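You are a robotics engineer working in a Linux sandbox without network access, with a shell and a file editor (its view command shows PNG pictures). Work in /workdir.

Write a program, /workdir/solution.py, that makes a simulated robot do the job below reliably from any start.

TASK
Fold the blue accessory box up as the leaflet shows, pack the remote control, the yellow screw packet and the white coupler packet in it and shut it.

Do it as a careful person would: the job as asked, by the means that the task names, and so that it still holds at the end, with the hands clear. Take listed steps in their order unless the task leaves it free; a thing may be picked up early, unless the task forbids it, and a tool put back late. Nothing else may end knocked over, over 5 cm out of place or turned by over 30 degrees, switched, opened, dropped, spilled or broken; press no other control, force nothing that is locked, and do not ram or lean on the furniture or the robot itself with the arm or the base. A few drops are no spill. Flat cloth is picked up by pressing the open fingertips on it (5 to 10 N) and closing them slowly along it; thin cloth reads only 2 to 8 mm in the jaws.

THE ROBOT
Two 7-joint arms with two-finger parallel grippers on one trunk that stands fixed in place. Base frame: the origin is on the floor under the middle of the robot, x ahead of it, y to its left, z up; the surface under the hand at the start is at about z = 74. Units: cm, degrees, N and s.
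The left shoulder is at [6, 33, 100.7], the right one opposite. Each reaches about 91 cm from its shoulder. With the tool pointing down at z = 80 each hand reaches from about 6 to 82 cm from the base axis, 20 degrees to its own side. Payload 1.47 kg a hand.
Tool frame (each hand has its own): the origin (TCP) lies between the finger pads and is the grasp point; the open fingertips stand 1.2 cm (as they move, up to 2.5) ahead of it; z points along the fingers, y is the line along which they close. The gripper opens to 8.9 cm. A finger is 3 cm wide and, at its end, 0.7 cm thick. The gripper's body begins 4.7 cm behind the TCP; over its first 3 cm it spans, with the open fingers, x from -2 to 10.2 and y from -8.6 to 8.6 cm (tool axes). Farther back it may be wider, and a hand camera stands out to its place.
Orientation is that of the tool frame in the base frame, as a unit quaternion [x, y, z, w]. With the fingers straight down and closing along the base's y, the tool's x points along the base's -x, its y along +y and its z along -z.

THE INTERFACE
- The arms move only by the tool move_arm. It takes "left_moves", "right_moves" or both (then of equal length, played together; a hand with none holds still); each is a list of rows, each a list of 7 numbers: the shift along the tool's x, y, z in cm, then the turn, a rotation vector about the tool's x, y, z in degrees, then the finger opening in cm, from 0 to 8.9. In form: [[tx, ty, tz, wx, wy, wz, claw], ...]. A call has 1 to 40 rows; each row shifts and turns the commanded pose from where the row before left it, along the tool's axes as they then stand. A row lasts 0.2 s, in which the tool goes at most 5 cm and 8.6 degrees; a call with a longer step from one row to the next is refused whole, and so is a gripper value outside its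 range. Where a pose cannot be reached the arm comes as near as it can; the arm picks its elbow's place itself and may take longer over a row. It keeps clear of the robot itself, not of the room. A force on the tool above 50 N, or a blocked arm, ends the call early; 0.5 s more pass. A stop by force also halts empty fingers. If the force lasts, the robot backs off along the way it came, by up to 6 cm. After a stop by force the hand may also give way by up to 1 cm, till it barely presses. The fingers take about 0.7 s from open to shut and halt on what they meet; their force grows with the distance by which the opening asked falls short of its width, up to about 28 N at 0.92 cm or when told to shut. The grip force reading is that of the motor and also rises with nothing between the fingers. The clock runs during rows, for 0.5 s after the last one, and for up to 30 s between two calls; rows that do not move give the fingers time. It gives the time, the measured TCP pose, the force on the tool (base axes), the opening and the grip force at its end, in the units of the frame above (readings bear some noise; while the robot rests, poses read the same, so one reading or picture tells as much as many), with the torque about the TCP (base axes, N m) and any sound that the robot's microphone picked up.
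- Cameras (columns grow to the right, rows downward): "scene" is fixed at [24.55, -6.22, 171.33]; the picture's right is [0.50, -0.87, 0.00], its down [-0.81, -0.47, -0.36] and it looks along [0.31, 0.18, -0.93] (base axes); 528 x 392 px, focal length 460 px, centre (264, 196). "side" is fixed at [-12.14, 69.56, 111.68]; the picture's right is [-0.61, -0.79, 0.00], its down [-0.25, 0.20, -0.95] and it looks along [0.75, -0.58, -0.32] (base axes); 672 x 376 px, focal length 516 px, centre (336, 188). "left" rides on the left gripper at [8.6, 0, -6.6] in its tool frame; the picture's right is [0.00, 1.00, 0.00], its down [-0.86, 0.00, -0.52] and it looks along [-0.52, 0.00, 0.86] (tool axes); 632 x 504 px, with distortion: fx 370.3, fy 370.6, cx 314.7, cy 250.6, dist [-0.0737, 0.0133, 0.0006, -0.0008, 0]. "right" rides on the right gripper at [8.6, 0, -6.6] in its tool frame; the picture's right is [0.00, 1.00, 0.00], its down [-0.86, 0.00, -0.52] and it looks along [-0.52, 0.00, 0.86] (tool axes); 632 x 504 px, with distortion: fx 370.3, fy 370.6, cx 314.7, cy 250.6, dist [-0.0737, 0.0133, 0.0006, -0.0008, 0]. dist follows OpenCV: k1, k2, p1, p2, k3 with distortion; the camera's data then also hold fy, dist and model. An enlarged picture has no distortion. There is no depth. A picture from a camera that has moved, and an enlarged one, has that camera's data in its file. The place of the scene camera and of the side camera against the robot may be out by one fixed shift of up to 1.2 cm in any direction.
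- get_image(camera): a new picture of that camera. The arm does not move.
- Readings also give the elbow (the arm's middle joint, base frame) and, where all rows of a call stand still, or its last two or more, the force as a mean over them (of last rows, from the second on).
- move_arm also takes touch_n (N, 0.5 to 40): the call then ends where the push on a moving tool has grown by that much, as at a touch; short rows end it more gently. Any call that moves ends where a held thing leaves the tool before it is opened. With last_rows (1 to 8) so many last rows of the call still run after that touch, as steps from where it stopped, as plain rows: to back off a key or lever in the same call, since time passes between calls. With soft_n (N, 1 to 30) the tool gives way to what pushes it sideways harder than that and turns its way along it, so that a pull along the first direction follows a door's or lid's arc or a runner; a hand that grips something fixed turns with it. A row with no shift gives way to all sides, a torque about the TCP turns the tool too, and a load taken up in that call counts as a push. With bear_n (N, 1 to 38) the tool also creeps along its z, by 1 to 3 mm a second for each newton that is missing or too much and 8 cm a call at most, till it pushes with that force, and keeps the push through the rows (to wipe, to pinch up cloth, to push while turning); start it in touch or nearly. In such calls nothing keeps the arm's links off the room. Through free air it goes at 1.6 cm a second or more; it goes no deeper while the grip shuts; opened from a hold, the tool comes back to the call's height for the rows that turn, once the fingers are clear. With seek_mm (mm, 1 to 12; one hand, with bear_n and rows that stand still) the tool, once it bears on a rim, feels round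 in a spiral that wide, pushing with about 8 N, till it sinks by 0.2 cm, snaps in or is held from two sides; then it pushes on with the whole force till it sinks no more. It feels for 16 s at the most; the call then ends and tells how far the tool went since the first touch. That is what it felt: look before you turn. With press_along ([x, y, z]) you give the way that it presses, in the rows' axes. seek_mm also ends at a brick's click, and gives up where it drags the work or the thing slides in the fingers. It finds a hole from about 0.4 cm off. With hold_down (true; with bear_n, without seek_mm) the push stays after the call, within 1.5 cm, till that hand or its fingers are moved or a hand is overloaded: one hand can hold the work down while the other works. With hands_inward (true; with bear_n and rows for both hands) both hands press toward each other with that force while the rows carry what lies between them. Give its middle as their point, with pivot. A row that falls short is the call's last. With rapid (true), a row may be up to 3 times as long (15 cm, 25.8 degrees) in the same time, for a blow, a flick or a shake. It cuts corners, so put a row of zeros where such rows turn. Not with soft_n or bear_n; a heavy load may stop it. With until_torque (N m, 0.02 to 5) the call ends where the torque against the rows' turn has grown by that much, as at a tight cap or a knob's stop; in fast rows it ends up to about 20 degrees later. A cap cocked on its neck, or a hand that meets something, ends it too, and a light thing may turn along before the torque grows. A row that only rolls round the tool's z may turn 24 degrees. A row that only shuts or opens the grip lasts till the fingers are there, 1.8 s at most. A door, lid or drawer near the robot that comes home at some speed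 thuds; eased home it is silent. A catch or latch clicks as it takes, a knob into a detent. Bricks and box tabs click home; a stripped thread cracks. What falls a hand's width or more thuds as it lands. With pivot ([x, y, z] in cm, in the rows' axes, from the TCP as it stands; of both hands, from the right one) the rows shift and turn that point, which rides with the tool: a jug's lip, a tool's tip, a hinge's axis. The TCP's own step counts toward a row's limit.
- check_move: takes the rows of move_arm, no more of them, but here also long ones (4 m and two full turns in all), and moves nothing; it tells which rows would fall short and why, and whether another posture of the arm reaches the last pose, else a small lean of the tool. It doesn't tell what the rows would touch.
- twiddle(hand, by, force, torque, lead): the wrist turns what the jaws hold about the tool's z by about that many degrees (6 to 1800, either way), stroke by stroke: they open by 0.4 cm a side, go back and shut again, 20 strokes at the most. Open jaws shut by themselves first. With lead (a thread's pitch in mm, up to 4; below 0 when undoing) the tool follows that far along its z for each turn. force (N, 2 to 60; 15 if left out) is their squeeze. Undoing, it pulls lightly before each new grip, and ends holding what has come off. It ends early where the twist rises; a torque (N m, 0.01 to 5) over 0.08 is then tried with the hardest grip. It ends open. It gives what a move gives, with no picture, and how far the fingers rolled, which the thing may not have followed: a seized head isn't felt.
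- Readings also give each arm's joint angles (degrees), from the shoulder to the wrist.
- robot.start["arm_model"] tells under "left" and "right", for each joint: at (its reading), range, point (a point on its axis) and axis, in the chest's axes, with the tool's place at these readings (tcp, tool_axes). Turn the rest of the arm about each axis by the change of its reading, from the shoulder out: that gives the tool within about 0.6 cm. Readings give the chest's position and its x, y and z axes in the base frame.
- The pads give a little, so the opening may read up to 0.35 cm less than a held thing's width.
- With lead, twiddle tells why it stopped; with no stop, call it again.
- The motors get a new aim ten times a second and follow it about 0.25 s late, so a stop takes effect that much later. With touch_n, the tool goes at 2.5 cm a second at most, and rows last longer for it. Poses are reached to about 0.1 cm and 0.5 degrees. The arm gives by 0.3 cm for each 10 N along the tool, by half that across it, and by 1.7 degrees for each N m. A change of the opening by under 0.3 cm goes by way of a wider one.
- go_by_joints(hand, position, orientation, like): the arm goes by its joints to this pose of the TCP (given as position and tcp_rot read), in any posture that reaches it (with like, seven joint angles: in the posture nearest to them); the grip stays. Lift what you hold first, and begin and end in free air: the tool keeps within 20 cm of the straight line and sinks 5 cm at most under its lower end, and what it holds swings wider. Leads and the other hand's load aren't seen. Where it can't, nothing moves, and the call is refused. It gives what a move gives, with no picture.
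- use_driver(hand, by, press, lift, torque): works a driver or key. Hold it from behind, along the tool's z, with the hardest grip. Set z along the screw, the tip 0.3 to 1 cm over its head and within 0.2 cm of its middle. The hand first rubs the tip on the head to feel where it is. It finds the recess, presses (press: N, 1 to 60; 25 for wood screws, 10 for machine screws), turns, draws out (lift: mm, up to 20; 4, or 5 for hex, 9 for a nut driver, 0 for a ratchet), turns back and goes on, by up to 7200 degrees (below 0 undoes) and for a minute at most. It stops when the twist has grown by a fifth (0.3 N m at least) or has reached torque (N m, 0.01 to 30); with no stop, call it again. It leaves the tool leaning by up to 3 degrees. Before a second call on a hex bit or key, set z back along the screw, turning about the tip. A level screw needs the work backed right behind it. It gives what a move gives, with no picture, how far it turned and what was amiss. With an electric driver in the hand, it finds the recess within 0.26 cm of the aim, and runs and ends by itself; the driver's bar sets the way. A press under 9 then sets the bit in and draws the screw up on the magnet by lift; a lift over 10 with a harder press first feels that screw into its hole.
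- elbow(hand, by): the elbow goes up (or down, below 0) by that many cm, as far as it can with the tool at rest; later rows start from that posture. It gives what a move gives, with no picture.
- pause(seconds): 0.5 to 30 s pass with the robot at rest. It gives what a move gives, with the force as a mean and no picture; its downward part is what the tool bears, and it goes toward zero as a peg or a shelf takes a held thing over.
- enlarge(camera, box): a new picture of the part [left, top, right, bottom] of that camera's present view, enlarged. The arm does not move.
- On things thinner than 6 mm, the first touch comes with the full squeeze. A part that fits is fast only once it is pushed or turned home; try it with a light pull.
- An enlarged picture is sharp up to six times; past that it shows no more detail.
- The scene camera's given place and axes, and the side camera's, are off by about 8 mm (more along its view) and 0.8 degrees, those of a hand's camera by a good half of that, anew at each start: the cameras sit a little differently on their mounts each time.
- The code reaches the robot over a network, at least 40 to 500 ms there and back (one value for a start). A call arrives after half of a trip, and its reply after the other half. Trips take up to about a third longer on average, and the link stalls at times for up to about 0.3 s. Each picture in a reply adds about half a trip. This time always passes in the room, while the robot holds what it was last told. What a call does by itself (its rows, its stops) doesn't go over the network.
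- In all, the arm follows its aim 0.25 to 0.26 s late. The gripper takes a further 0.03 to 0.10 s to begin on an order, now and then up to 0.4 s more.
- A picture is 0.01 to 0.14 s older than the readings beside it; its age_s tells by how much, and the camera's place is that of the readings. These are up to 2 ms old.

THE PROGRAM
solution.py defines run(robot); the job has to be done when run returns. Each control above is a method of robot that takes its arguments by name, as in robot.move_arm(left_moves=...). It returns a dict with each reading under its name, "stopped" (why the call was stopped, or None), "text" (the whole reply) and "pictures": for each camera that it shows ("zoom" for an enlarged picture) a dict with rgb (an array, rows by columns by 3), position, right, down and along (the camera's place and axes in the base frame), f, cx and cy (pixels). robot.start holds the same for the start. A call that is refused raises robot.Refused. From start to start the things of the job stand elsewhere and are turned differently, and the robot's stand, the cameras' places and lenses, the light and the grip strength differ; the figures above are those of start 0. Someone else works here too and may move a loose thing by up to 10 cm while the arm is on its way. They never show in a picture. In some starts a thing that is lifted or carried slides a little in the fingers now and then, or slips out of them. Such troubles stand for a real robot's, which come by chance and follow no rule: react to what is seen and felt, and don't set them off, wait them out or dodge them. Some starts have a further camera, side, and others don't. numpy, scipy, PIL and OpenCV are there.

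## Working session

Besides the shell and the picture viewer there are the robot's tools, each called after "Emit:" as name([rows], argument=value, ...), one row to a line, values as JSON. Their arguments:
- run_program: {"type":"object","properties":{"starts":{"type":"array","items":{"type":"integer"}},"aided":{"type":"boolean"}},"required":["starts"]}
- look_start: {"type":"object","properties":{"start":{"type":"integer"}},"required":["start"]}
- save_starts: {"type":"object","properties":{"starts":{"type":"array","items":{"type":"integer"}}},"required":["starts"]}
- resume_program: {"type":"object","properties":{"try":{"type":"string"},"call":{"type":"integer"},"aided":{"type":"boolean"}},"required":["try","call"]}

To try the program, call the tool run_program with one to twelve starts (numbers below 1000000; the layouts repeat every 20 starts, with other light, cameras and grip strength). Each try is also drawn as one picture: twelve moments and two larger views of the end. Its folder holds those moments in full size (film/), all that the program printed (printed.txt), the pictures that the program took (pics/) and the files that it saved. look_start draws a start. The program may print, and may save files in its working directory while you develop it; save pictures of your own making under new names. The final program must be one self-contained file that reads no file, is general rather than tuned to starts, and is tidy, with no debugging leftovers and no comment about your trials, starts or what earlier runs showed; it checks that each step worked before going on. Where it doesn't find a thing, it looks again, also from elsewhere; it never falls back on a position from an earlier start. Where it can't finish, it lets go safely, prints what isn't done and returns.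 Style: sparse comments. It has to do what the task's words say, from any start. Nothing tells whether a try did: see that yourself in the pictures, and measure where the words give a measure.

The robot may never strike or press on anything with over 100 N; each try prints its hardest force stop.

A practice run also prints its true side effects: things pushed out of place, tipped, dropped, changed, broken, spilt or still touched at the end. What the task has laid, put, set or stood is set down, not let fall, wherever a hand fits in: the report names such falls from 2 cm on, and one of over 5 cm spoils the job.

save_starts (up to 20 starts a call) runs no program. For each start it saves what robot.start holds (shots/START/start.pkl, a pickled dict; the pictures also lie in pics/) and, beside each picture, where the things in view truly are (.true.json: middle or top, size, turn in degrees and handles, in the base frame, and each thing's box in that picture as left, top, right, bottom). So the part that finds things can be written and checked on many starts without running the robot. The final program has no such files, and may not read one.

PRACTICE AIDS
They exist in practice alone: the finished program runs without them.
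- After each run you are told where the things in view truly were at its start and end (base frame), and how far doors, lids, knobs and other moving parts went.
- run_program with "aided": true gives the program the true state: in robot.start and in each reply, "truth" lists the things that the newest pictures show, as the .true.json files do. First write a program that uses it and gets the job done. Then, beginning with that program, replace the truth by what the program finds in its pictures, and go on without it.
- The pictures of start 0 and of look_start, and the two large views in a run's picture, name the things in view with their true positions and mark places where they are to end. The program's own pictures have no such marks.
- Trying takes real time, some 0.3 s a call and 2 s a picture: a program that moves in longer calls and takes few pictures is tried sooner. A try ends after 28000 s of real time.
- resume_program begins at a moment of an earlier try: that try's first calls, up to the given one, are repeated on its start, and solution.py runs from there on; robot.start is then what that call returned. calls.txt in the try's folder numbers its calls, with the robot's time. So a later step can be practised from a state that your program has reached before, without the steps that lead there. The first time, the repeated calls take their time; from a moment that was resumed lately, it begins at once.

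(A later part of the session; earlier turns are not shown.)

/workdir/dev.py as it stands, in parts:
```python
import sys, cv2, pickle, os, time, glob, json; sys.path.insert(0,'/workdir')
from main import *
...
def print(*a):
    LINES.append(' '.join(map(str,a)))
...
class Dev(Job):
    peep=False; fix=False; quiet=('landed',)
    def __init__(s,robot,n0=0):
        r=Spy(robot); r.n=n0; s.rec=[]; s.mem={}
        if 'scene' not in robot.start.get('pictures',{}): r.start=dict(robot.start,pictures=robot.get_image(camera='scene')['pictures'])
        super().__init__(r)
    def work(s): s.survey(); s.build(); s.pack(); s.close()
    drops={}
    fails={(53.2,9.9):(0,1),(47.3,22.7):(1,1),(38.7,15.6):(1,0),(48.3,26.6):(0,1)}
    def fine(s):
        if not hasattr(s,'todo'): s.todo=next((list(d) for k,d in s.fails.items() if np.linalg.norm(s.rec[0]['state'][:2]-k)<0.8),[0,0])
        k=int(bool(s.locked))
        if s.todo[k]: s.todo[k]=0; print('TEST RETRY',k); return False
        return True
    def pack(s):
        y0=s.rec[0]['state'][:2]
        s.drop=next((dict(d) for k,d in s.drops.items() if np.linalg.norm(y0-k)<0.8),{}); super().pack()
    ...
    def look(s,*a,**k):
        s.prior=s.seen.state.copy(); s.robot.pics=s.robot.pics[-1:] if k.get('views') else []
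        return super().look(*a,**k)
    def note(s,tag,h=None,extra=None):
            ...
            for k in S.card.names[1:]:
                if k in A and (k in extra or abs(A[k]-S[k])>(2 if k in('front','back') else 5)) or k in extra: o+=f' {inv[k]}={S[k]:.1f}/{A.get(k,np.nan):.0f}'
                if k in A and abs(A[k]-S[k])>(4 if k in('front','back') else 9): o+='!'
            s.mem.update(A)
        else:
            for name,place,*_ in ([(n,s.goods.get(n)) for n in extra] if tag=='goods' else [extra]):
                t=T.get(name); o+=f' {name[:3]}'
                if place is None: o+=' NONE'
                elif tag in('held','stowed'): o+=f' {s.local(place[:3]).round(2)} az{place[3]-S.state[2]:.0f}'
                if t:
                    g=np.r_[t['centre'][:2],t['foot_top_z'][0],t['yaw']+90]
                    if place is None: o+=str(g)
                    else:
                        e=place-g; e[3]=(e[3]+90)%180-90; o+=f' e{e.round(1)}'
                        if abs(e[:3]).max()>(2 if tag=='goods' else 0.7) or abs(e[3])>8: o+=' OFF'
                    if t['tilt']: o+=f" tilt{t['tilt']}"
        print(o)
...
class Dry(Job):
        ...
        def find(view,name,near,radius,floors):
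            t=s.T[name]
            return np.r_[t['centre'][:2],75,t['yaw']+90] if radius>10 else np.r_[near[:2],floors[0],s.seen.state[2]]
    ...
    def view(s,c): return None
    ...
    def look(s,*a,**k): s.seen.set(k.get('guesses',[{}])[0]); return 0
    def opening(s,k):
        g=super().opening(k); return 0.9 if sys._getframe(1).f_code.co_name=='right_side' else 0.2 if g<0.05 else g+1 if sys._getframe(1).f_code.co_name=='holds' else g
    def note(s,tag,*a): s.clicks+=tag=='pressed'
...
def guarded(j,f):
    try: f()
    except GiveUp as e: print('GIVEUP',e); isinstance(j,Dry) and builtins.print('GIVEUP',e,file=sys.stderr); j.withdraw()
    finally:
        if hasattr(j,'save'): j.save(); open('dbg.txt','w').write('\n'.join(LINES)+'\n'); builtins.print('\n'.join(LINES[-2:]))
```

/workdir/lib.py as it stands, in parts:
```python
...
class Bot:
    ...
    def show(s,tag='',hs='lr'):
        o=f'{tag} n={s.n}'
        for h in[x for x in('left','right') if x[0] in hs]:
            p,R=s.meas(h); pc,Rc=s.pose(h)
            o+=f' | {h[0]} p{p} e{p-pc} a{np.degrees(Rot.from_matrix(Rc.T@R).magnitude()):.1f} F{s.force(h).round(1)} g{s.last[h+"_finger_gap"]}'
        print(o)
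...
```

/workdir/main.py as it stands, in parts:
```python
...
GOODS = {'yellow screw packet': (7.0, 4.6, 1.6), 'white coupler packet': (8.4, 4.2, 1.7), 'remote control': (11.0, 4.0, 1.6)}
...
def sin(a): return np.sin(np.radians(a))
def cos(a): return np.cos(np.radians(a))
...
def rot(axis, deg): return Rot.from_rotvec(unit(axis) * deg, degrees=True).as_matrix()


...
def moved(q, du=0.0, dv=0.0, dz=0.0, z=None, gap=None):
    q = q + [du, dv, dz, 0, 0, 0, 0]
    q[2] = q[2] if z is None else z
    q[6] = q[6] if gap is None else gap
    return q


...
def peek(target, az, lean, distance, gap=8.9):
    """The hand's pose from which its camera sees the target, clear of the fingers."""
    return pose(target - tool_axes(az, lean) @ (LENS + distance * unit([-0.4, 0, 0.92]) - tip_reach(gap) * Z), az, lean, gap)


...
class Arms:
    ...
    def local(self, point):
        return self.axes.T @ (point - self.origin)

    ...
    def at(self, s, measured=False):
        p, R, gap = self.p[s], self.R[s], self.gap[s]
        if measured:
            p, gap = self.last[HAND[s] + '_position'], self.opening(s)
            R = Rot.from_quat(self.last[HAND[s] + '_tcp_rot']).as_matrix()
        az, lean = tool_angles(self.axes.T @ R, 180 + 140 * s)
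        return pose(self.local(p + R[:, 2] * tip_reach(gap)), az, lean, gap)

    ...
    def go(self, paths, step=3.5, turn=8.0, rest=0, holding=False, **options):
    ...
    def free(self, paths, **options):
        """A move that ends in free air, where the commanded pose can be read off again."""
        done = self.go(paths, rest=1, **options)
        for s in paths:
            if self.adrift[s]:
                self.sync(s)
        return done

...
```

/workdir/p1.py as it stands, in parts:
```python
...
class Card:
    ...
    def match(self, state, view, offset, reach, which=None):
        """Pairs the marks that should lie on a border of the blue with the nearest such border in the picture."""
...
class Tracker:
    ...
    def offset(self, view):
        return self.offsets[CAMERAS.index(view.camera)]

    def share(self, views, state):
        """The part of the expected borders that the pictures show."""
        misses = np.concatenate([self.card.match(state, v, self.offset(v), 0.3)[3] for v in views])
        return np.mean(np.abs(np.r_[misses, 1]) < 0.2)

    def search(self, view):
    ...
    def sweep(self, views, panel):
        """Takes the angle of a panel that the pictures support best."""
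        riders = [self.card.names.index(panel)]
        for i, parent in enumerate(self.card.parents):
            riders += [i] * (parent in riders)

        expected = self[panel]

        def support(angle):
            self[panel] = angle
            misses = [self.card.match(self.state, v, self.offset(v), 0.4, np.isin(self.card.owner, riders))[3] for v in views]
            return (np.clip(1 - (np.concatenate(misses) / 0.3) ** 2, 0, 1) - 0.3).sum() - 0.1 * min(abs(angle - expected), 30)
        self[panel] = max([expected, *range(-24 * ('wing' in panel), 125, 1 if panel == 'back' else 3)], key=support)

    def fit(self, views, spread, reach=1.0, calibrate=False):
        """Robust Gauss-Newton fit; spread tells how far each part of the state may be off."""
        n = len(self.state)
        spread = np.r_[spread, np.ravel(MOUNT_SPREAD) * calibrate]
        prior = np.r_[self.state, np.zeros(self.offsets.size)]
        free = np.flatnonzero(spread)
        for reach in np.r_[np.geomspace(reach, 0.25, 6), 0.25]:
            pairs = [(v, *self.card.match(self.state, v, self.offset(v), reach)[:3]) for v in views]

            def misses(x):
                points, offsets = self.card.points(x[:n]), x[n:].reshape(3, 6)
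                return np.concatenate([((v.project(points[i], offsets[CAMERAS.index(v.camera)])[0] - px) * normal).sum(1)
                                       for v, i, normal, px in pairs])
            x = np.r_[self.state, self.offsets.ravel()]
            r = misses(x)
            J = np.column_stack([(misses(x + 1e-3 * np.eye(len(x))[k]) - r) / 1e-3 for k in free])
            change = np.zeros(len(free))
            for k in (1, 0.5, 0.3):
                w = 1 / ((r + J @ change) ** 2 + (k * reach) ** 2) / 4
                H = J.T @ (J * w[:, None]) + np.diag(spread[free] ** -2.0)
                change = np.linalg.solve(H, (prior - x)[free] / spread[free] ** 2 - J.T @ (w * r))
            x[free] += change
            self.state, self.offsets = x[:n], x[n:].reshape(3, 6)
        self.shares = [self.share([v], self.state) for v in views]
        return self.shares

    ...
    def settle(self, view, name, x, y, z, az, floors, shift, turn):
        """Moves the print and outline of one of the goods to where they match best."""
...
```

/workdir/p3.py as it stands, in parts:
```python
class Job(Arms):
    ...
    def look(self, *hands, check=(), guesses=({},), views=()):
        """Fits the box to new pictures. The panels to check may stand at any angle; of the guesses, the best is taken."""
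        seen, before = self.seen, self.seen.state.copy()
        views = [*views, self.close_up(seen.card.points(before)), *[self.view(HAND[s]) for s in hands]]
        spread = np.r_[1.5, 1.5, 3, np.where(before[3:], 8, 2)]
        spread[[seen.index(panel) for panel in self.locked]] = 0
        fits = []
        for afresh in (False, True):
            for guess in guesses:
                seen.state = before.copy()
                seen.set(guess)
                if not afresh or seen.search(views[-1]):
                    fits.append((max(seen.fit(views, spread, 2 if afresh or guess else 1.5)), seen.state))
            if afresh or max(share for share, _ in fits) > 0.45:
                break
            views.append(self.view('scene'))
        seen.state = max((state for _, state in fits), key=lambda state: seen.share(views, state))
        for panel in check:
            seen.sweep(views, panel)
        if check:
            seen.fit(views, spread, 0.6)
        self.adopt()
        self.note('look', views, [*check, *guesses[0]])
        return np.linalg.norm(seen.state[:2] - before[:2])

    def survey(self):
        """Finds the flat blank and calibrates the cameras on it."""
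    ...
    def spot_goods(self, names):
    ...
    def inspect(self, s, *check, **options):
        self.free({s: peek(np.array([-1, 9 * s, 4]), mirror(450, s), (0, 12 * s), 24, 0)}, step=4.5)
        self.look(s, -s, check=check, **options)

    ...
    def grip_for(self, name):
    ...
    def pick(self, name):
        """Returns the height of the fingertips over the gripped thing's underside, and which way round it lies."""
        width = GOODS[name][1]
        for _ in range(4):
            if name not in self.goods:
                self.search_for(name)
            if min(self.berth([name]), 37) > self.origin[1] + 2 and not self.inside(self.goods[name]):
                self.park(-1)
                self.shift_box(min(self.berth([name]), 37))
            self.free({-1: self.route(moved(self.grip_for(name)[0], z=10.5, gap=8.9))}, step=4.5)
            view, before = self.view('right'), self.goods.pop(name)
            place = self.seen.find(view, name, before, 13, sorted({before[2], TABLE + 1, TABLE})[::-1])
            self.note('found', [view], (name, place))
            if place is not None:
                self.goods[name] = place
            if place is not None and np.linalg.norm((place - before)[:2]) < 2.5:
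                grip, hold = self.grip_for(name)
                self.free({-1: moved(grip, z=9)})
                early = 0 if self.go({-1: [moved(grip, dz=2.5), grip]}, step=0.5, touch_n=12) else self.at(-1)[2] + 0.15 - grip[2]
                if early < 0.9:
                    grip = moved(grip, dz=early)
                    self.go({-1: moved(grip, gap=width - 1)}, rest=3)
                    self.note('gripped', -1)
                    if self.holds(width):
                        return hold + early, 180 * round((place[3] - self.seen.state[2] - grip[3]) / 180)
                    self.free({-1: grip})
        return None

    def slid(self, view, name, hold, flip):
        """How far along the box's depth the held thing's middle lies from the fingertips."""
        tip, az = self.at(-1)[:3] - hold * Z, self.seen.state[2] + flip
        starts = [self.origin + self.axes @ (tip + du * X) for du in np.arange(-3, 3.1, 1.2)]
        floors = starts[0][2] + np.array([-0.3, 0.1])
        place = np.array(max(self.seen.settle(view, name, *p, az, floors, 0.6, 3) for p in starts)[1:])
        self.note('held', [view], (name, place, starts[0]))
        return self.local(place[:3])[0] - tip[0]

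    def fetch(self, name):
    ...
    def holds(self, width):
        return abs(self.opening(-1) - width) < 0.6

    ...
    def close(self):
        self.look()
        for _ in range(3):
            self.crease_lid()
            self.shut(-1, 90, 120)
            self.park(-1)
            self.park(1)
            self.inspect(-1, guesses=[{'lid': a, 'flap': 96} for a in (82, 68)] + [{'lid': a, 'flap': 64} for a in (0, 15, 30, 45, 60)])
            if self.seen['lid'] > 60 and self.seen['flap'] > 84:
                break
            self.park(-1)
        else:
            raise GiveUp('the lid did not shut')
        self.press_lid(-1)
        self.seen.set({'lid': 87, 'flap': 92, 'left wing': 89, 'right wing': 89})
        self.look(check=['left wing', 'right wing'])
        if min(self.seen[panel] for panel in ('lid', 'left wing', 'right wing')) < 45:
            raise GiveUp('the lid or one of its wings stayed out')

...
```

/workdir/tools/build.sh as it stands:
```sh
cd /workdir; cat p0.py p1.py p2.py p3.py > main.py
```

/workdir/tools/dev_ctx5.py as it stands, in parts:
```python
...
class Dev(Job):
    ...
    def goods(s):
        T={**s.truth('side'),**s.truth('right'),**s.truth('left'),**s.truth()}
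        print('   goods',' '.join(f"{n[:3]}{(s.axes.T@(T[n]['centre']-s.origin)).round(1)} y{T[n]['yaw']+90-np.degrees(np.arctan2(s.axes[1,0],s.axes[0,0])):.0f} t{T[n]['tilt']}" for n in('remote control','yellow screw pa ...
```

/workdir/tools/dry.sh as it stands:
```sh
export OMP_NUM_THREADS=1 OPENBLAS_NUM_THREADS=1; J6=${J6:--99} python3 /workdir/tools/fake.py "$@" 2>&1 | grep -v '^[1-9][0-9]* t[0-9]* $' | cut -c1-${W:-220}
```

```bash
cd /workdir; cp p1.py tools/p1_ctx11.py; cp p3.py tools/p3_ctx11.py
python - <<'E'
import re
s=open('p1.py').read()
s=s.replace('''    def share(self, views, state):
        """The part of the expected borders that the pictures show."""
        misses = np.concatenate([self.card.match(state, v, self.offset(v), 0.3)[3] for v in views])
        return np.mean(np.abs(np.r_[misses, 1]) < 0.2)
''','''    def share(self, view):
        """The part of the expected borders that the picture shows."""
        return np.mean(np.abs(np.r_[self.card.match(self.state, view, self.offset(view), 0.3)[3], 1]) < 0.2)

    def support(self, views, state, which=None):
        """Counts the expected borders that the pictures show, less something for each that they don't."""
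        misses = np.concatenate([self.card.match(state, v, self.offset(v), 0.4, which)[3] for v in views])
        return (np.clip(1 - (misses / 0.3) ** 2, 0, 1) - 0.3).sum()
''')
s=s.replace('''            riders += [i] * (parent in riders)

        expected = self[panel]

        def support(angle):
            self[panel] = angle
            misses = [self.card.match(self.state, v, self.offset(v), 0.4, np.isin(self.card.owner, riders))[3] for v in views]
            return (np.clip(1 - (np.concatenate(misses) / 0.3) ** 2, 0, 1) - 0.3).sum() - 0.1 * min(abs(angle - expected), 30)
''','''            riders += [i] * (parent in riders)
        expected, marks = self[panel], np.isin(self.card.owner, riders)

        def support(angle):
            self[panel] = angle
            return self.support(views, self.state, marks) - 0.1 * min(abs(angle - expected), 30)
''')
s=s.replace("self.shares = [self.share([v], self.state) for v in views]","self.shares = [self.share(v) for v in views]")
open('p1.py','w').write(s)
s=open('p3.py').read()
s=s.replace("key=lambda state: seen.share(views, state))","key=lambda state: seen.support(views, state))")
s=s.replace('''        """How far along the box's depth the held thing's middle lies from the fingertips."""
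        tip, az = self.at(-1)[:3] - hold * Z, self.seen.state[2] + flip
        starts = [self.origin + self.axes @ (tip + du * X) for du in np.arange(-3, 3.1, 1.2)]
        floors = starts[0][2] + np.array([-0.3, 0.1])
        place = np.array(max(self.seen.settle(view, name, *p, az, floors, 0.6, 3) for p in starts)[1:])
        self.note('held', [view], (name, place, starts[0]))
        return self.local(place[:3])[0] - tip[0]
''','''        """How far along its length the held thing's middle lies from the fingertips."""
        q = self.at(-1)
        tip, az = self.origin + self.axes @ (q[:3] - hold * Z), self.seen.state[2] + q[3]
        along, floors = rot(Z, az) @ X, tip[2] + np.array([-0.3, 0.1])
        score, *place = max(self.seen.settle(view, name, *(tip + d * along), az + flip, floors, 0.6, 3) for d in np.arange(-3.6, 3.7, 1.2))
        self.note('held', [view], (name, np.array(place), tip, az, flip, score, (place[:3] - tip) @ along))
        return (place[:3] - tip) @ along
''')
open('p3.py','w').write(s)
s=open('dev.py').read()
s=s.replace("    fails={(53.2,9.9):(0,1),(47.3,22.7):(1,1),(38.7,15.6):(1,0),(48.3,26.6):(0,1)}","    fails={}")
s=s.replace("""                elif tag in('held','stowed'): o+=f' {s.local(place[:3]).round(2)} az{place[3]-S.state[2]:.0f}'""","""                elif tag=='held': o+=f' score{extra[5]:.2f} off{extra[6]:.2f}'
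                elif tag=='stowed': o+=f' {s.local(place[:3]).round(2)} az{place[3]-S.state[2]:.0f}'""")
open('dev.py','w').write(s)
E
sh tools/build.sh
cat > solution.py <<'E'
import sys,os; sys.path.insert(0,'/workdir')
from dev import *
def run(robot):
    j=Dev(robot)
    def work():
        j.survey(); j.spot_goods(GOODS)
        for name in GOODS:
            width=GOODS[name][1]
            for off in (0,-3,3,-1.8):
                g=j.grip_for(name)[0]
                j.free({-1:[moved(j.at(-1),z=11),moved(g,z=10.5,gap=8.9)]},step=4.5)
                v=j.view('right'); place=j.seen.find(v,name,j.goods[name],13,[75])
                j.note('found',[v],(name,place))
                if place is None: break
                j.goods[name]=place
                grip,hold=j.grip_for(name); grip=moved(grip,du=-off*cos(grip[3]),dv=-off*sin(grip[3]))
                j.free({-1:moved(grip,z=5)}); j.go({-1:[moved(grip,dz=2.5),grip]},step=0.5,touch_n=12)
                j.go({-1:moved(grip,gap=width-1)},rest=3)
                print('want',off,'lean',grip[4:6],'g',j.opening(-1))
                j.slid(j.view('right'),name,hold,180*round((place[3]-j.seen.state[2]-grip[3])/180))
                j.free({-1:grip})
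    guarded(j,work)
E
```

```text
(no output)
```

Emit:
run_program(starts=[33,24], aided=true)

```text
start 33: the program ran to its end; ended at 156 s after 102 calls; force stops 0; side effects: none; picture: runs/053_start33/film.png
truly, at the start (base frame, cm): blue accessory box middle [47.6, 11.8, 74.1], turned -99.0 degrees; remote control middle [66.0, -13.4, 75.8], turned -90.0 degrees; blue accessory box inside top [48.0, 11.7, 74.3], turned -99.0 degrees; yellow screw packet middle [66.0, -20.8, 75.8], turned -90.0 degrees; white coupler packet middle [66.0, -28.3, 75.8], turned -90.0 degrees; blue accessory box front wall middle [38.0, 13.3, 74.1], turned to 0.0 degrees (shut 90.0, open 0.0); blue accessory box left front ear middle [40.0, 25.4, 74.1], turned to -0.0 degrees (shut 90.0, open 0.0); blue accessory box left outer wall middle [49.8, 25.1, 74.1], turned to 0.0 degrees (shut 90.0, open 0.0); blue accessory box left wall top middle [50.4, 29.1, 74.1], turned to 0.0 degrees (shut 90.0, open 0.0); blue accessory box back wall middle [57.3, 10.2, 74.1], turned to -0.0 degrees (shut 90.0, open 0.0); blue accessory box left back ear middle [59.1, 22.4, 74.1], turned to 0.0 degrees (shut 90.0, open 0.0); blue accessory box right front ear middle [36.2, 1.2, 74.1], turned to -0.0 degrees (shut 90.0, open 0.0); blue accessory box left inner wall middle [51.0, 32.9, 74.1], turned to 0.0 degrees (shut 90.0, open 0.0); blue accessory box right outer wall middle [45.5, -1.5, 74.1], turned to 0.0 degrees (shut 90.0, open 0.0); blue accessory box right inner wall middle [44.3, -9.3, 74.1], turned to 0.0 degrees (shut 90.0, open 0.0); red t-shirt middle [47.0, -47.0, 77.3]
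truly, at the end (base frame, cm): blue accessory box middle [47.6, 11.8, 74.1], turned -99.0 degrees; remote control middle [65.6, -13.0, 75.8], turned -89.0 degrees; blue accessory box inside top [48.0, 11.7, 74.3], turned -99.0 degrees; yellow screw packet middle [65.8, -20.5, 75.8], turned -89.0 degrees; white coupler packet middle [65.8, -27.9, 75.8], turned -88.0 degrees; goods board middle [65.0, -20.8, 74.5], turned -90.0 degrees; blue accessory box right lid wing middle [65.0, -2.6, 74.1], turned to 0.0 degrees (shut 90.0, open 0.0); blue accessory box right back ear middle [55.2, -1.8, 74.1], turned to 0.0 degrees (shut 90.0, open 0.0); blue accessory box lid middle [66.8, 8.7, 74.1], turned to -0.0 degrees (shut 90.0, open 0.0); blue accessory box tuck flap middle [76.0, 7.3, 74.1], turned to -0.0 degrees (shut 90.0, open 0.0); blue accessory box right inner wall middle [44.3, -9.3, 74.1], turned to 0.0 degrees (shut 90.0, open 0.0); blue accessory box right wall top middle [44.9, -5.5, 74.1], turned to 0.0 degrees (shut 90.0, open 0.0); blue accessory box right outer wall middle [45.5, -1.5, 74.1], turned to 0.0 degrees (shut 90.0, open 0.0); blue accessory box back wall middle [57.3, 10.2, 74.1], turned to -0.0 degrees (shut 90.0, open 0.0); box leaflet middle [92.5, 8.1, 87.3], turned -91.0 degrees; blue accessory box left lid wing middle [68.7, 20.0, 74.1], turned to 0.0 degrees (shut 90.0, open 0.0)
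truly, parts that move: blue accessory box front wall turns from 90 (shut) to 0 (open) degrees: 0 at the start, 0 to 0 on the way, 0 at the end; blue accessory box left front ear turns from 90 (shut) to 0 (open) degrees: -0 at the start, -0 to -0 on the way, -0 at the end; blue accessory box left outer wall turns from 90 (shut) to 0 (open) degrees: 0 at the start, 0 to 0 on the way, 0 at the end; blue accessory box left wall top turns from 90 (shut) to 0 (open) degrees: 0 at the start, 0 to 0 on the way, 0 at the end; blue accessory box back wall turns from 90 (shut) to 0 (open) degrees: -0 at the start, -0 to -0 on the way, -0 at the end; blue accessory box left back ear turns from 90 (shut) to 0 (open) degrees: 0 at the start, 0 to 0 on the way, 0 at the end; blue accessory box right front ear turns from 90 (shut) to 0 (open) degrees: -0 at the start, -0 to -0 on the way, -0 at the end; blue accessory box left inner wall turns from 90 (shut) to 0 (open) degrees: 0 at the start, 0 to 0 on the way, 0 at the end
[101] held: rem score1.85 off-2.00 e[ 0.1  0.1 -0.1  0.5]
t 155.7 real 274

start 24: the program ran to its end; ended at 155 s after 102 calls; force stops 0; side effects: none; picture: runs/053_start24/film.png
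truly, at the start (base frame, cm): blue accessory box middle [35.6, 15.0, 74.1], turned -90.0 degrees; remote control middle [56.0, -8.4, 75.8], turned -90.0 degrees; blue accessory box inside top [36.0, 15.0, 74.3], turned -90.0 degrees; yellow screw packet middle [56.0, -15.8, 75.8], turned -90.0 degrees; white coupler packet middle [56.0, -23.3, 75.8], turned -90.0 degrees; blue accessory box left lid wing middle [55.1, 26.4, 74.1], turned to 0.0 degrees (shut 90.0, open 0.0); goods board middle [55.0, -15.8, 74.5], turned -90.0 degrees; blue accessory box tuck flap middle [64.3, 14.9, 74.1], turned to -0.0 degrees (shut 90.0, open 0.0); blue accessory box lid middle [55.1, 14.9, 74.1], turned to -0.0 degrees (shut 90.0, open 0.0); blue accessory box left back ear middle [45.4, 27.2, 74.1], turned to 0.0 degrees (shut 90.0, open 0.0); blue accessory box back wall middle [45.4, 15.0, 74.1], turned to -0.0 degrees (shut 90.0, open 0.0); blue accessory box right inner wall middle [35.5, -6.4, 74.1], turned to 0.0 degrees (shut 90.0, open 0.0); box leaflet middle [82.3, 10.3, 87.3], turned -90.0 degrees; blue accessory box right wall top middle [35.5, -2.5, 74.1], turned to 0.0 degrees (shut 90.0, open 0.0); red t-shirt middle [37.0, -42.0, 77.3]; blue accessory box left outer wall middle [35.7, 28.5, 74.1], turned to 0.0 degrees (shut 90.0, open 0.0)
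truly, at the end (base frame, cm): blue accessory box middle [35.6, 15.0, 74.1], turned -90.0 degrees; remote control middle [55.7, -7.6, 75.8], turned -89.0 degrees; blue accessory box inside top [36.0, 15.0, 74.3], turned -90.0 degrees; yellow screw packet middle [55.9, -15.3, 75.8], turned -89.0 degrees; white coupler packet middle [55.9, -22.6, 75.8], turned -88.0 degrees; goods board middle [55.0, -15.8, 74.5], turned -90.0 degrees; blue accessory box right lid wing middle [55.0, 3.5, 74.1], turned to 0.0 degrees (shut 90.0, open 0.0); blue accessory box right back ear middle [45.2, 2.7, 74.1], turned to 0.0 degrees (shut 90.0, open 0.0); blue accessory box right inner wall middle [35.5, -6.4, 74.1], turned to 0.0 degrees (shut 90.0, open 0.0); blue accessory box right wall top middle [35.5, -2.5, 74.1], turned to 0.0 degrees (shut 90.0, open 0.0); blue accessory box lid middle [55.1, 14.9, 74.1], turned to -0.0 degrees (shut 90.0, open 0.0); blue accessory box right outer wall middle [35.6, 1.5, 74.1], turned to 0.0 degrees (shut 90.0, open 0.0); blue accessory box tuck flap middle [64.3, 14.9, 74.1], turned to -0.0 degrees (shut 90.0, open 0.0); blue accessory box back wall middle [45.4, 15.0, 74.1], turned to -0.0 degrees (shut 90.0, open 0.0); blue accessory box left inner wall middle [35.7, 36.4, 74.1], turned to 0.0 degrees (shut 90.0, open 0.0); box leaflet middle [82.3, 10.3, 87.3], turned -90.0 degrees
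truly, parts that move: blue accessory box left lid wing turns from 90 (shut) to 0 (open) degrees: 0 at the start, 0 to 0 on the way, 0 at the end; blue accessory box tuck flap turns from 90 (shut) to 0 (open) degrees: -0 at the start, -0 to -0 on the way, -0 at the end; blue accessory box lid turns from 90 (shut) to 0 (open) degrees: -0 at the start, -0 to -0 on the way, -0 at the end; blue accessory box left back ear turns from 90 (shut) to 0 (open) degrees: 0 at the start, 0 to 0 on the way, 0 at the end; blue accessory box back wall turns from 90 (shut) to 0 (open) degrees: -0 at the start, -0 to -0 on the way, -0 at the end; blue accessory box right inner wall turns from 90 (shut) to 0 (open) degrees: 0 at the start, 0 to 0 on the way, 0 at the end; blue accessory box right wall top turns from 90 (shut) to 0 (open) degrees: 0 at the start, 0 to 0 on the way, 0 at the end; blue accessory box left outer wall turns from 90 (shut) to 0 (open) degrees: 0 at the start, 0 to 0 on the way, 0 at the end
[101] held: rem score1.75 off-2.00 e[ 0.2 -0.   0.   0.5]
t 155.0 real 249
```

```bash
cd /workdir; for r in 33 24; do grep -A1 want runs/053_start$r/dbg.txt | grep -v '^--' | paste - - | cut -c1-140; done; RAW=1 COLS=4 python tools/rv.py 053_start33 $(grep held runs/053_start33/dbg.txt | sed 's/\[\([0-9]*\)\].*/\1/' | sed -n '1,3p;9,11p;5,6p')
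```

```text
want 0 lean [-24.68  -4.  ] g 4.63	[24] held: yel score1.28 off0.00 e[ 0.1 -0.   0.  -0.5]
want -3 lean [-24.68  -4.  ] g 4.59	[31] held: yel score1.55 off-3.40 e[-0.2  0.2 -0.6  1.5]
want 3 lean [-24.68  -4.  ] g 4.6	[38] held: yel score2.04 off3.00 e[ 0.2  0.1 -0.4  1.5]
want -1.8 lean [-24.68  -4.  ] g 4.61	[45] held: yel score1.89 off-2.00 e[ 0.  -0.  -0.1  0.5]
want 0 lean [-24.68  -4.  ] g 4.16	[52] held: whi score1.82 off0.00 e[ 0.1  0.1 -0.3 -1.5]
want -3 lean [-24.68  -4.  ] g 4.14	[59] held: whi score1.72 off-3.20 e[-0.   0.  -0.1  0.5]
want 3 lean [-24.6   -4.43] g 4.15	[66] held: whi score1.91 off2.81 e[ 0.   0.   0.  -0.5]
want -1.8 lean [-24.6   -4.43] g 4.14	[73] held: whi score1.80 off-1.99 e[ 0.   0.2 -0.4  0.5]
want 0 lean [-24.68  -4.  ] g 4.0	[80] held: rem score1.85 off-0.20 e[ 0.   0.1 -0.4  1.5]
want -3 lean [-24.68  -4.  ] g 4.01	[87] held: rem score1.58 off-3.40 e[-0.1  0.2 -0.3  0.5]
want 3 lean [-24.6   -4.43] g 4.06	[94] held: rem score1.90 off2.81 e[ 0.1  0.2 -0.4  0.5]
want -1.8 lean [-24.68  -4.  ] g 4.0	[101] held: rem score1.85 off-2.00 e[ 0.1  0.1 -0.1  0.5]
want 0 lean [-25.    -0.22] g 4.57	[24] held: yel score1.50 off-0.40 e[-0.3  0.1 -0.4 -0.5]
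want -3 lean [-25.    -0.22] g 4.59	[31] held: yel score1.38 off-3.00 e[ 0.1 -0.1  0.1  0.5]
want 3 lean [-24.99  -0.66] g 4.62	[38] held: yel score1.80 off2.81 e[ 0.1  0.1 -0.5 -0.5]
want -1.8 lean [-25.    -0.22] g 4.58	[45] held: yel score1.64 off-2.00 e[ 0.1  0.1 -0.6  0.5]
want 0 lean [-25.    -0.22] g 4.14	[52] held: whi score1.92 off-0.20 e[-0.1  0.  -0.3  0.5]
want -3 lean [-25.    -0.22] g 4.19	[59] held: whi score1.61 off-3.20 e[ 0.   0.  -0.4 -0.5]
want 3 lean [-24.98  -1.1 ] g 4.18	[66] held: whi score1.87 off2.81 e[-0.   0.1 -0.3 -0.5]
want -1.8 lean [-24.99  -0.66] g 4.15	[73] held: whi score1.86 off-1.79 e[ 0.2  0.  -0.3  0.5]
want 0 lean [-25.    -0.22] g 3.96	[80] held: rem score1.80 off-0.20 e[ 0.2  0.1 -0.2  1.5]
want -3 lean [-25.    -0.22] g 3.99	[87] held: rem score1.51 off-3.20 e[ 0.1  0.1 -0.1  0.5]
want 3 lean [-24.99  -0.66] g 4.04	[94] held: rem score1.95 off3.01 e[ 0.2  0.2 -0.3  0.5]
want -1.8 lean [-25.    -0.22] g 4.02	[101] held: rem score1.75 off-2.00 e[ 0.2 -0.   0.   0.5]
```

View /tmp/m.png

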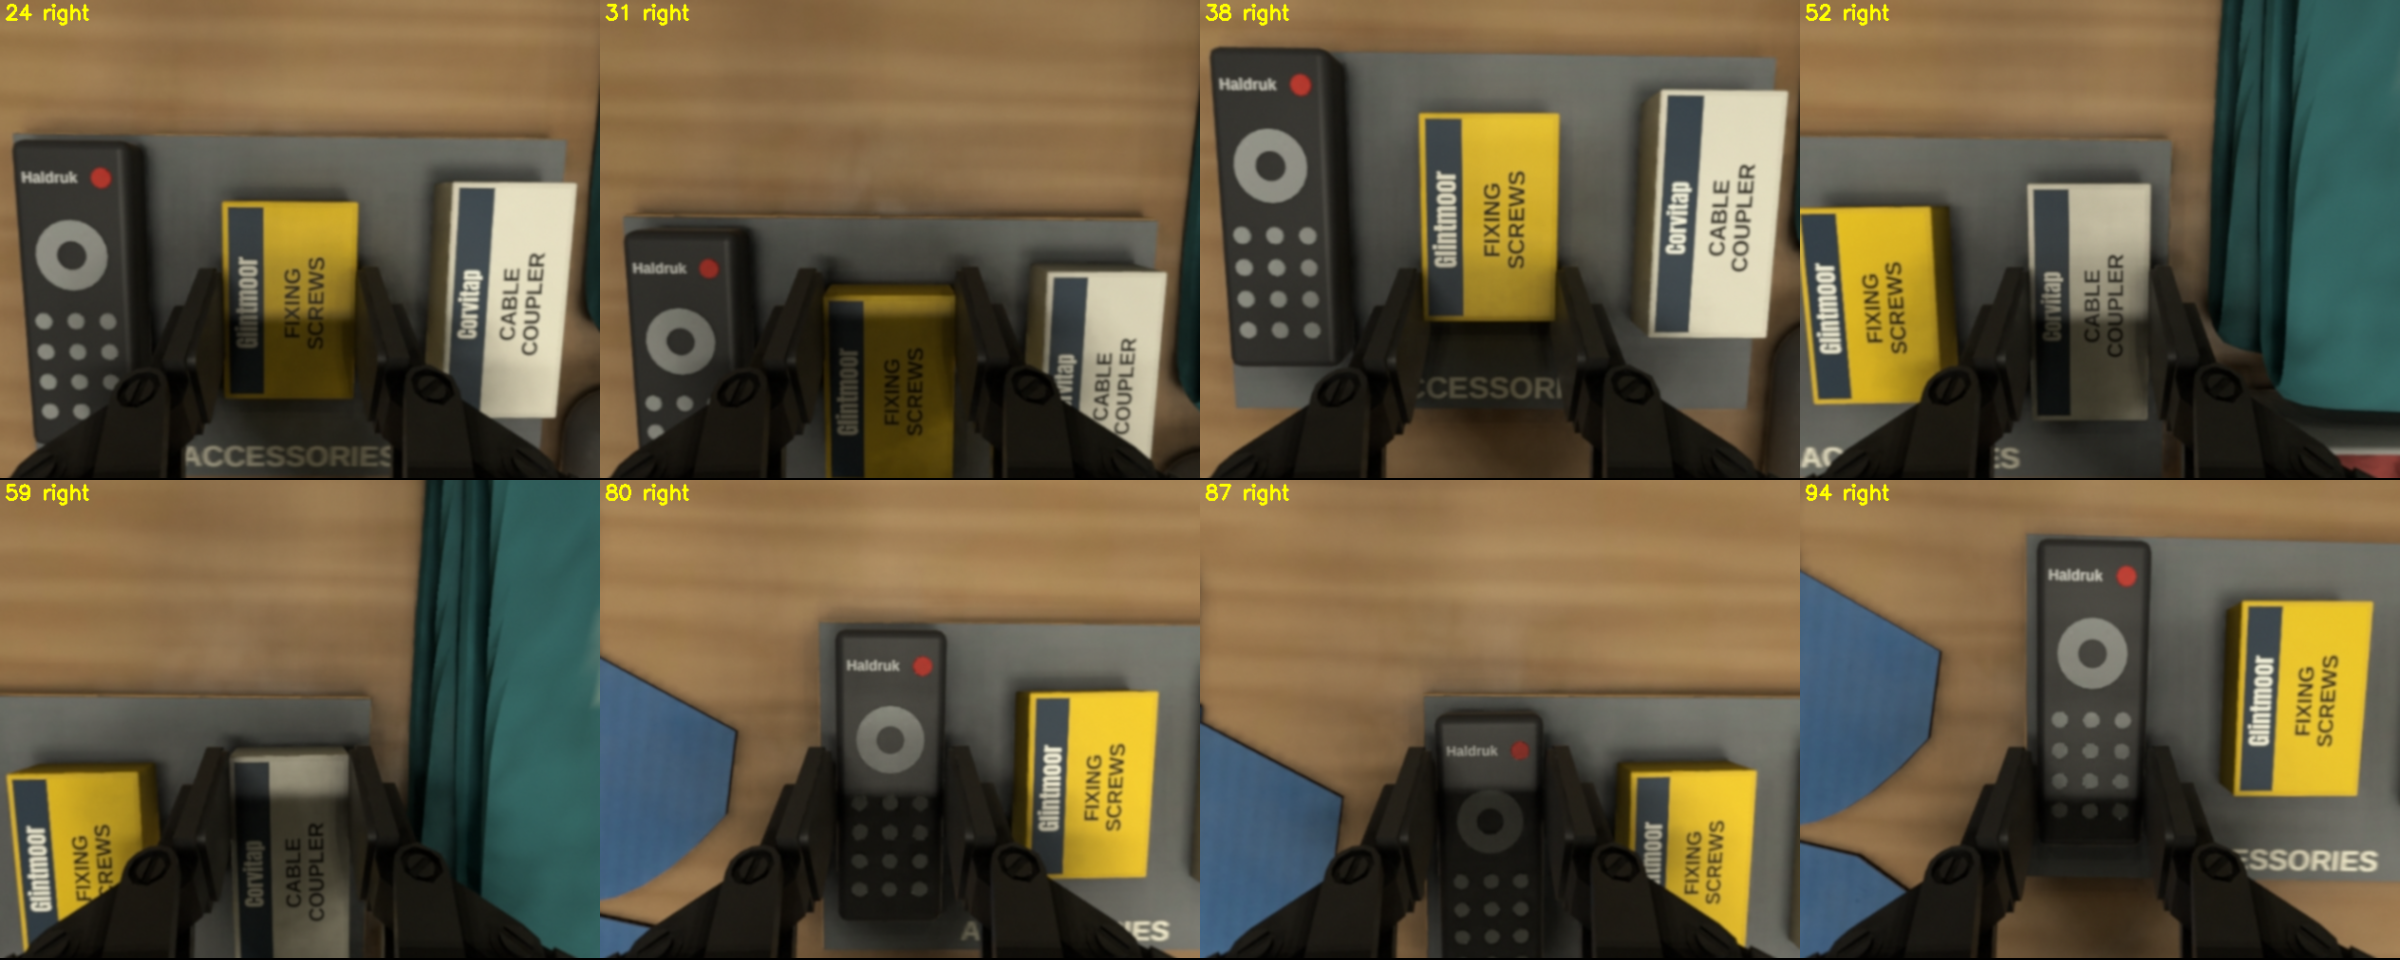

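```bash
cd /workdir; python - <<'E'
s=open('p3.py').read()
s=s.replace('''        width = GOODS[name][1]
        for _ in range(4):
            if name not in self.goods:''','''        width = GOODS[name][1]
        for attempt in range(5):
            if name not in self.goods:''')
s=s.replace('''                    if self.holds(width):
                        return hold + early, 180 * round((place[3] - self.seen.state[2] - grip[3]) / 180)
''','''                    held = hold + early, 180 * round((place[3] - self.seen.state[2] - grip[3]) / 180)
                    if self.holds(width) and abs(self.slid(self.view('right'), name, *held)) < 1.2 + 0.3 * attempt:
                        return held
''')
s=s.replace('''            self.inspect(-1, guesses=[{'lid': a, 'flap': 96} for a in (82, 68)] + [{'lid': a, 'flap': 64} for a in (0, 15, 30, 45, 60)])
''','''            self.free({-1: peek(8 * Z, 270, (0, -45), 34, 0)}, step=4.5)
            self.look(-1, 1, guesses=[{'lid': a, 'flap': 179 - a} for a in (89, 81, 73, 65)] + [{'lid': a, 'flap': 64} for a in range(0, 76, 15)])
''')
open('p3.py','w').write(s)
E
sh tools/build.sh
cat > solution.py <<'E'
import sys,os; sys.path.insert(0,'/workdir')
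from dev import *
def run(robot):
    j=Dry(robot) if os.environ.get('FAKE') else Dev(robot)
    guarded(j,j.work)
E
time sh tools/dry.sh all 2>&1 | cut -c1-200 | tail -40
```

```text
0 t697 close:1253 rJ7=-175; close:1253 rsw99; press_lid:1210 rJ7=-175; press_lid:1210 rsw109; press_lid:1212 rJ1=175; press_lid:1212 rsw100; park:513 rJ1=175; park:513 rsw-175; park:513 rjump46
1 t709 close:1253 rJ7=-175; close:1253 rsw99; press_lid:1210 rJ7=-175; press_lid:1210 rsw109; press_lid:1212 rJ1=175; press_lid:1212 rsw100; park:513 rJ1=175; park:513 rsw-175; park:513 rjump46
2 t697 raise_side:903 ljump25; close:1253 rJ7=-175; close:1253 rsw106; press_lid:1210 rJ7=-175; press_lid:1210 rsw116; press_lid:1212 rJ1=175; press_lid:1212 rsw101; park:513 rJ1=175; park:513 rsw-175
3 t710 close:1253 rJ7=-175; close:1253 rsw99; press_lid:1210 rJ7=-175; press_lid:1210 rsw108; press_lid:1212 rJ1=175; press_lid:1212 rsw100; park:513 rJ1=175; park:513 rsw-175; park:513 rjump45
4 t694 close:1253 rJ7=-175; close:1253 rsw98; press_lid:1210 rJ7=-175; press_lid:1210 rsw107; press_lid:1212 rJ1=175; press_lid:1212 rsw99; park:513 rJ1=175; park:513 rsw-177; park:513 rjump40
5 t701 close:1253 rJ7=-175; close:1253 rsw98; press_lid:1210 rJ7=-175; press_lid:1210 rsw108; press_lid:1212 rJ1=175; press_lid:1212 rsw100; park:513 rJ1=175; park:513 rsw-175; park:513 rjump42
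6 t707 close:1253 rJ7=-175; close:1253 rsw99; press_lid:1210 rJ7=-175; press_lid:1210 rsw109; press_lid:1212 rJ1=175; press_lid:1212 rsw100; park:513 rJ1=175; park:513 rsw-175; park:513 rjump46
7 t703 close:1253 rJ7=-175; close:1253 rsw99; press_lid:1210 rJ7=-175; press_lid:1210 rsw109; press_lid:1212 rJ1=175; press_lid:1212 rsw100; park:513 rJ1=175; park:513 rsw-175; park:513 rjump46
8 t705 front_wall:671 0.9 wrist/wrist; close:1253 rJ7=-175; close:1253 rsw99; press_lid:1210 rJ7=-175; press_lid:1210 rsw109; press_lid:1212 rJ1=175; press_lid:1212 rsw100; park:513 rJ1=175; park:513 
9 t704 close:1253 rJ7=-175; close:1253 rsw108; press_lid:1210 rJ7=-175; press_lid:1210 rsw117; press_lid:1212 rJ1=175; press_lid:1212 rsw100; park:513 rJ1=175; park:513 rsw-172; park:513 rjump49
10 t696 close:1253 rJ7=-175; close:1253 rsw96; press_lid:1210 rJ7=-175; press_lid:1210 rsw107; press_lid:1212 rJ1=175; press_lid:1212 rsw101; park:513 rJ1=175; park:513 rsw-176; park:513 rjump35
11 t700 close:1253 rJ7=-175; close:1253 rsw99; press_lid:1210 rJ7=-175; press_lid:1210 rsw109; press_lid:1212 rJ1=175; press_lid:1212 rsw100; park:513 rJ1=175; park:513 rsw-175; park:513 rjump46
12 t700 front_wall:671 1.0 wrist/wrist; close:1253 rJ7=-175; close:1253 rsw99; press_lid:1210 rJ7=-175; press_lid:1210 rsw109; press_lid:1212 rJ1=175; press_lid:1212 rsw100; park:513 rJ1=175; park:513
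13 t696 close:1253 rJ7=-175; close:1253 rsw106; press_lid:1210 rJ7=-175; press_lid:1210 rsw116; press_lid:1212 rJ1=175; press_lid:1212 rsw101; park:513 rJ1=175; park:513 rsw-175; park:513 rjump48
14 t697 raise_side:903 ljump25; close:1253 rJ7=-175; close:1253 rsw106; press_lid:1210 rJ7=-175; press_lid:1210 rsw116; press_lid:1212 rJ1=175; press_lid:1212 rsw101; park:513 rJ1=175; park:513 rsw-17
15 t712 front_wall:671 1.1 wrist/wrist; close:1253 rJ7=-175; close:1253 rsw99; press_lid:1210 rJ7=-175; press_lid:1210 rsw109; press_lid:1212 rJ1=175; press_lid:1212 rsw100; park:513 rJ1=175; park:513
16 t698 close:1253 rJ7=-175; close:1253 rsw100; press_lid:1210 rJ7=-175; press_lid:1210 rsw110; press_lid:1212 rJ1=175; press_lid:1212 rsw99; park:513 rJ1=175; park:513 rsw-176; park:513 rjump39
17 t708 close:1253 rJ7=-175; close:1253 rsw100; press_lid:1210 rJ7=-175; press_lid:1210 rsw110; press_lid:1212 rJ1=175; press_lid:1212 rsw99; park:513 rJ1=175; park:513 rsw-176; park:513 rjump39
18 t700 close:1253 rJ7=-175; close:1253 rsw99; press_lid:1210 rJ7=-175; press_lid:1210 rsw109; press_lid:1212 rJ1=175; press_lid:1212 rsw100; park:513 rJ1=175; park:513 rsw-175; park:513 rjump46
19 t700 close:1253 rJ7=-175; close:1253 rsw99; press_lid:1210 rJ7=-175; press_lid:1210 rsw109; press_lid:1212 rJ1=175; press_lid:1212 rsw100; park:513 rJ1=175; park:513 rsw-175; park:513 rjump46
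real	1m8.816s
user	2m12.882s
sys	0m0.316s
```

```bash
cd /workdir; sed -i 's/peek(8 \* Z, 270, (0, -45), 34, 0)/peek(8 * Z, -90, (0, -45), 34, 0)/' p3.py; sh tools/build.sh; sh tools/dry.sh all 2>&1 | cut -c1-200 | tail -40
```

```text
0 t692 
2 t692 raise_side:903 ljump25
8 t700 front_wall:671 0.9 wrist/wrist
12 t695 front_wall:671 1.0 wrist/wrist
14 t692 raise_side:903 ljump25
15 t707 front_wall:671 1.1 wrist/wrist
```

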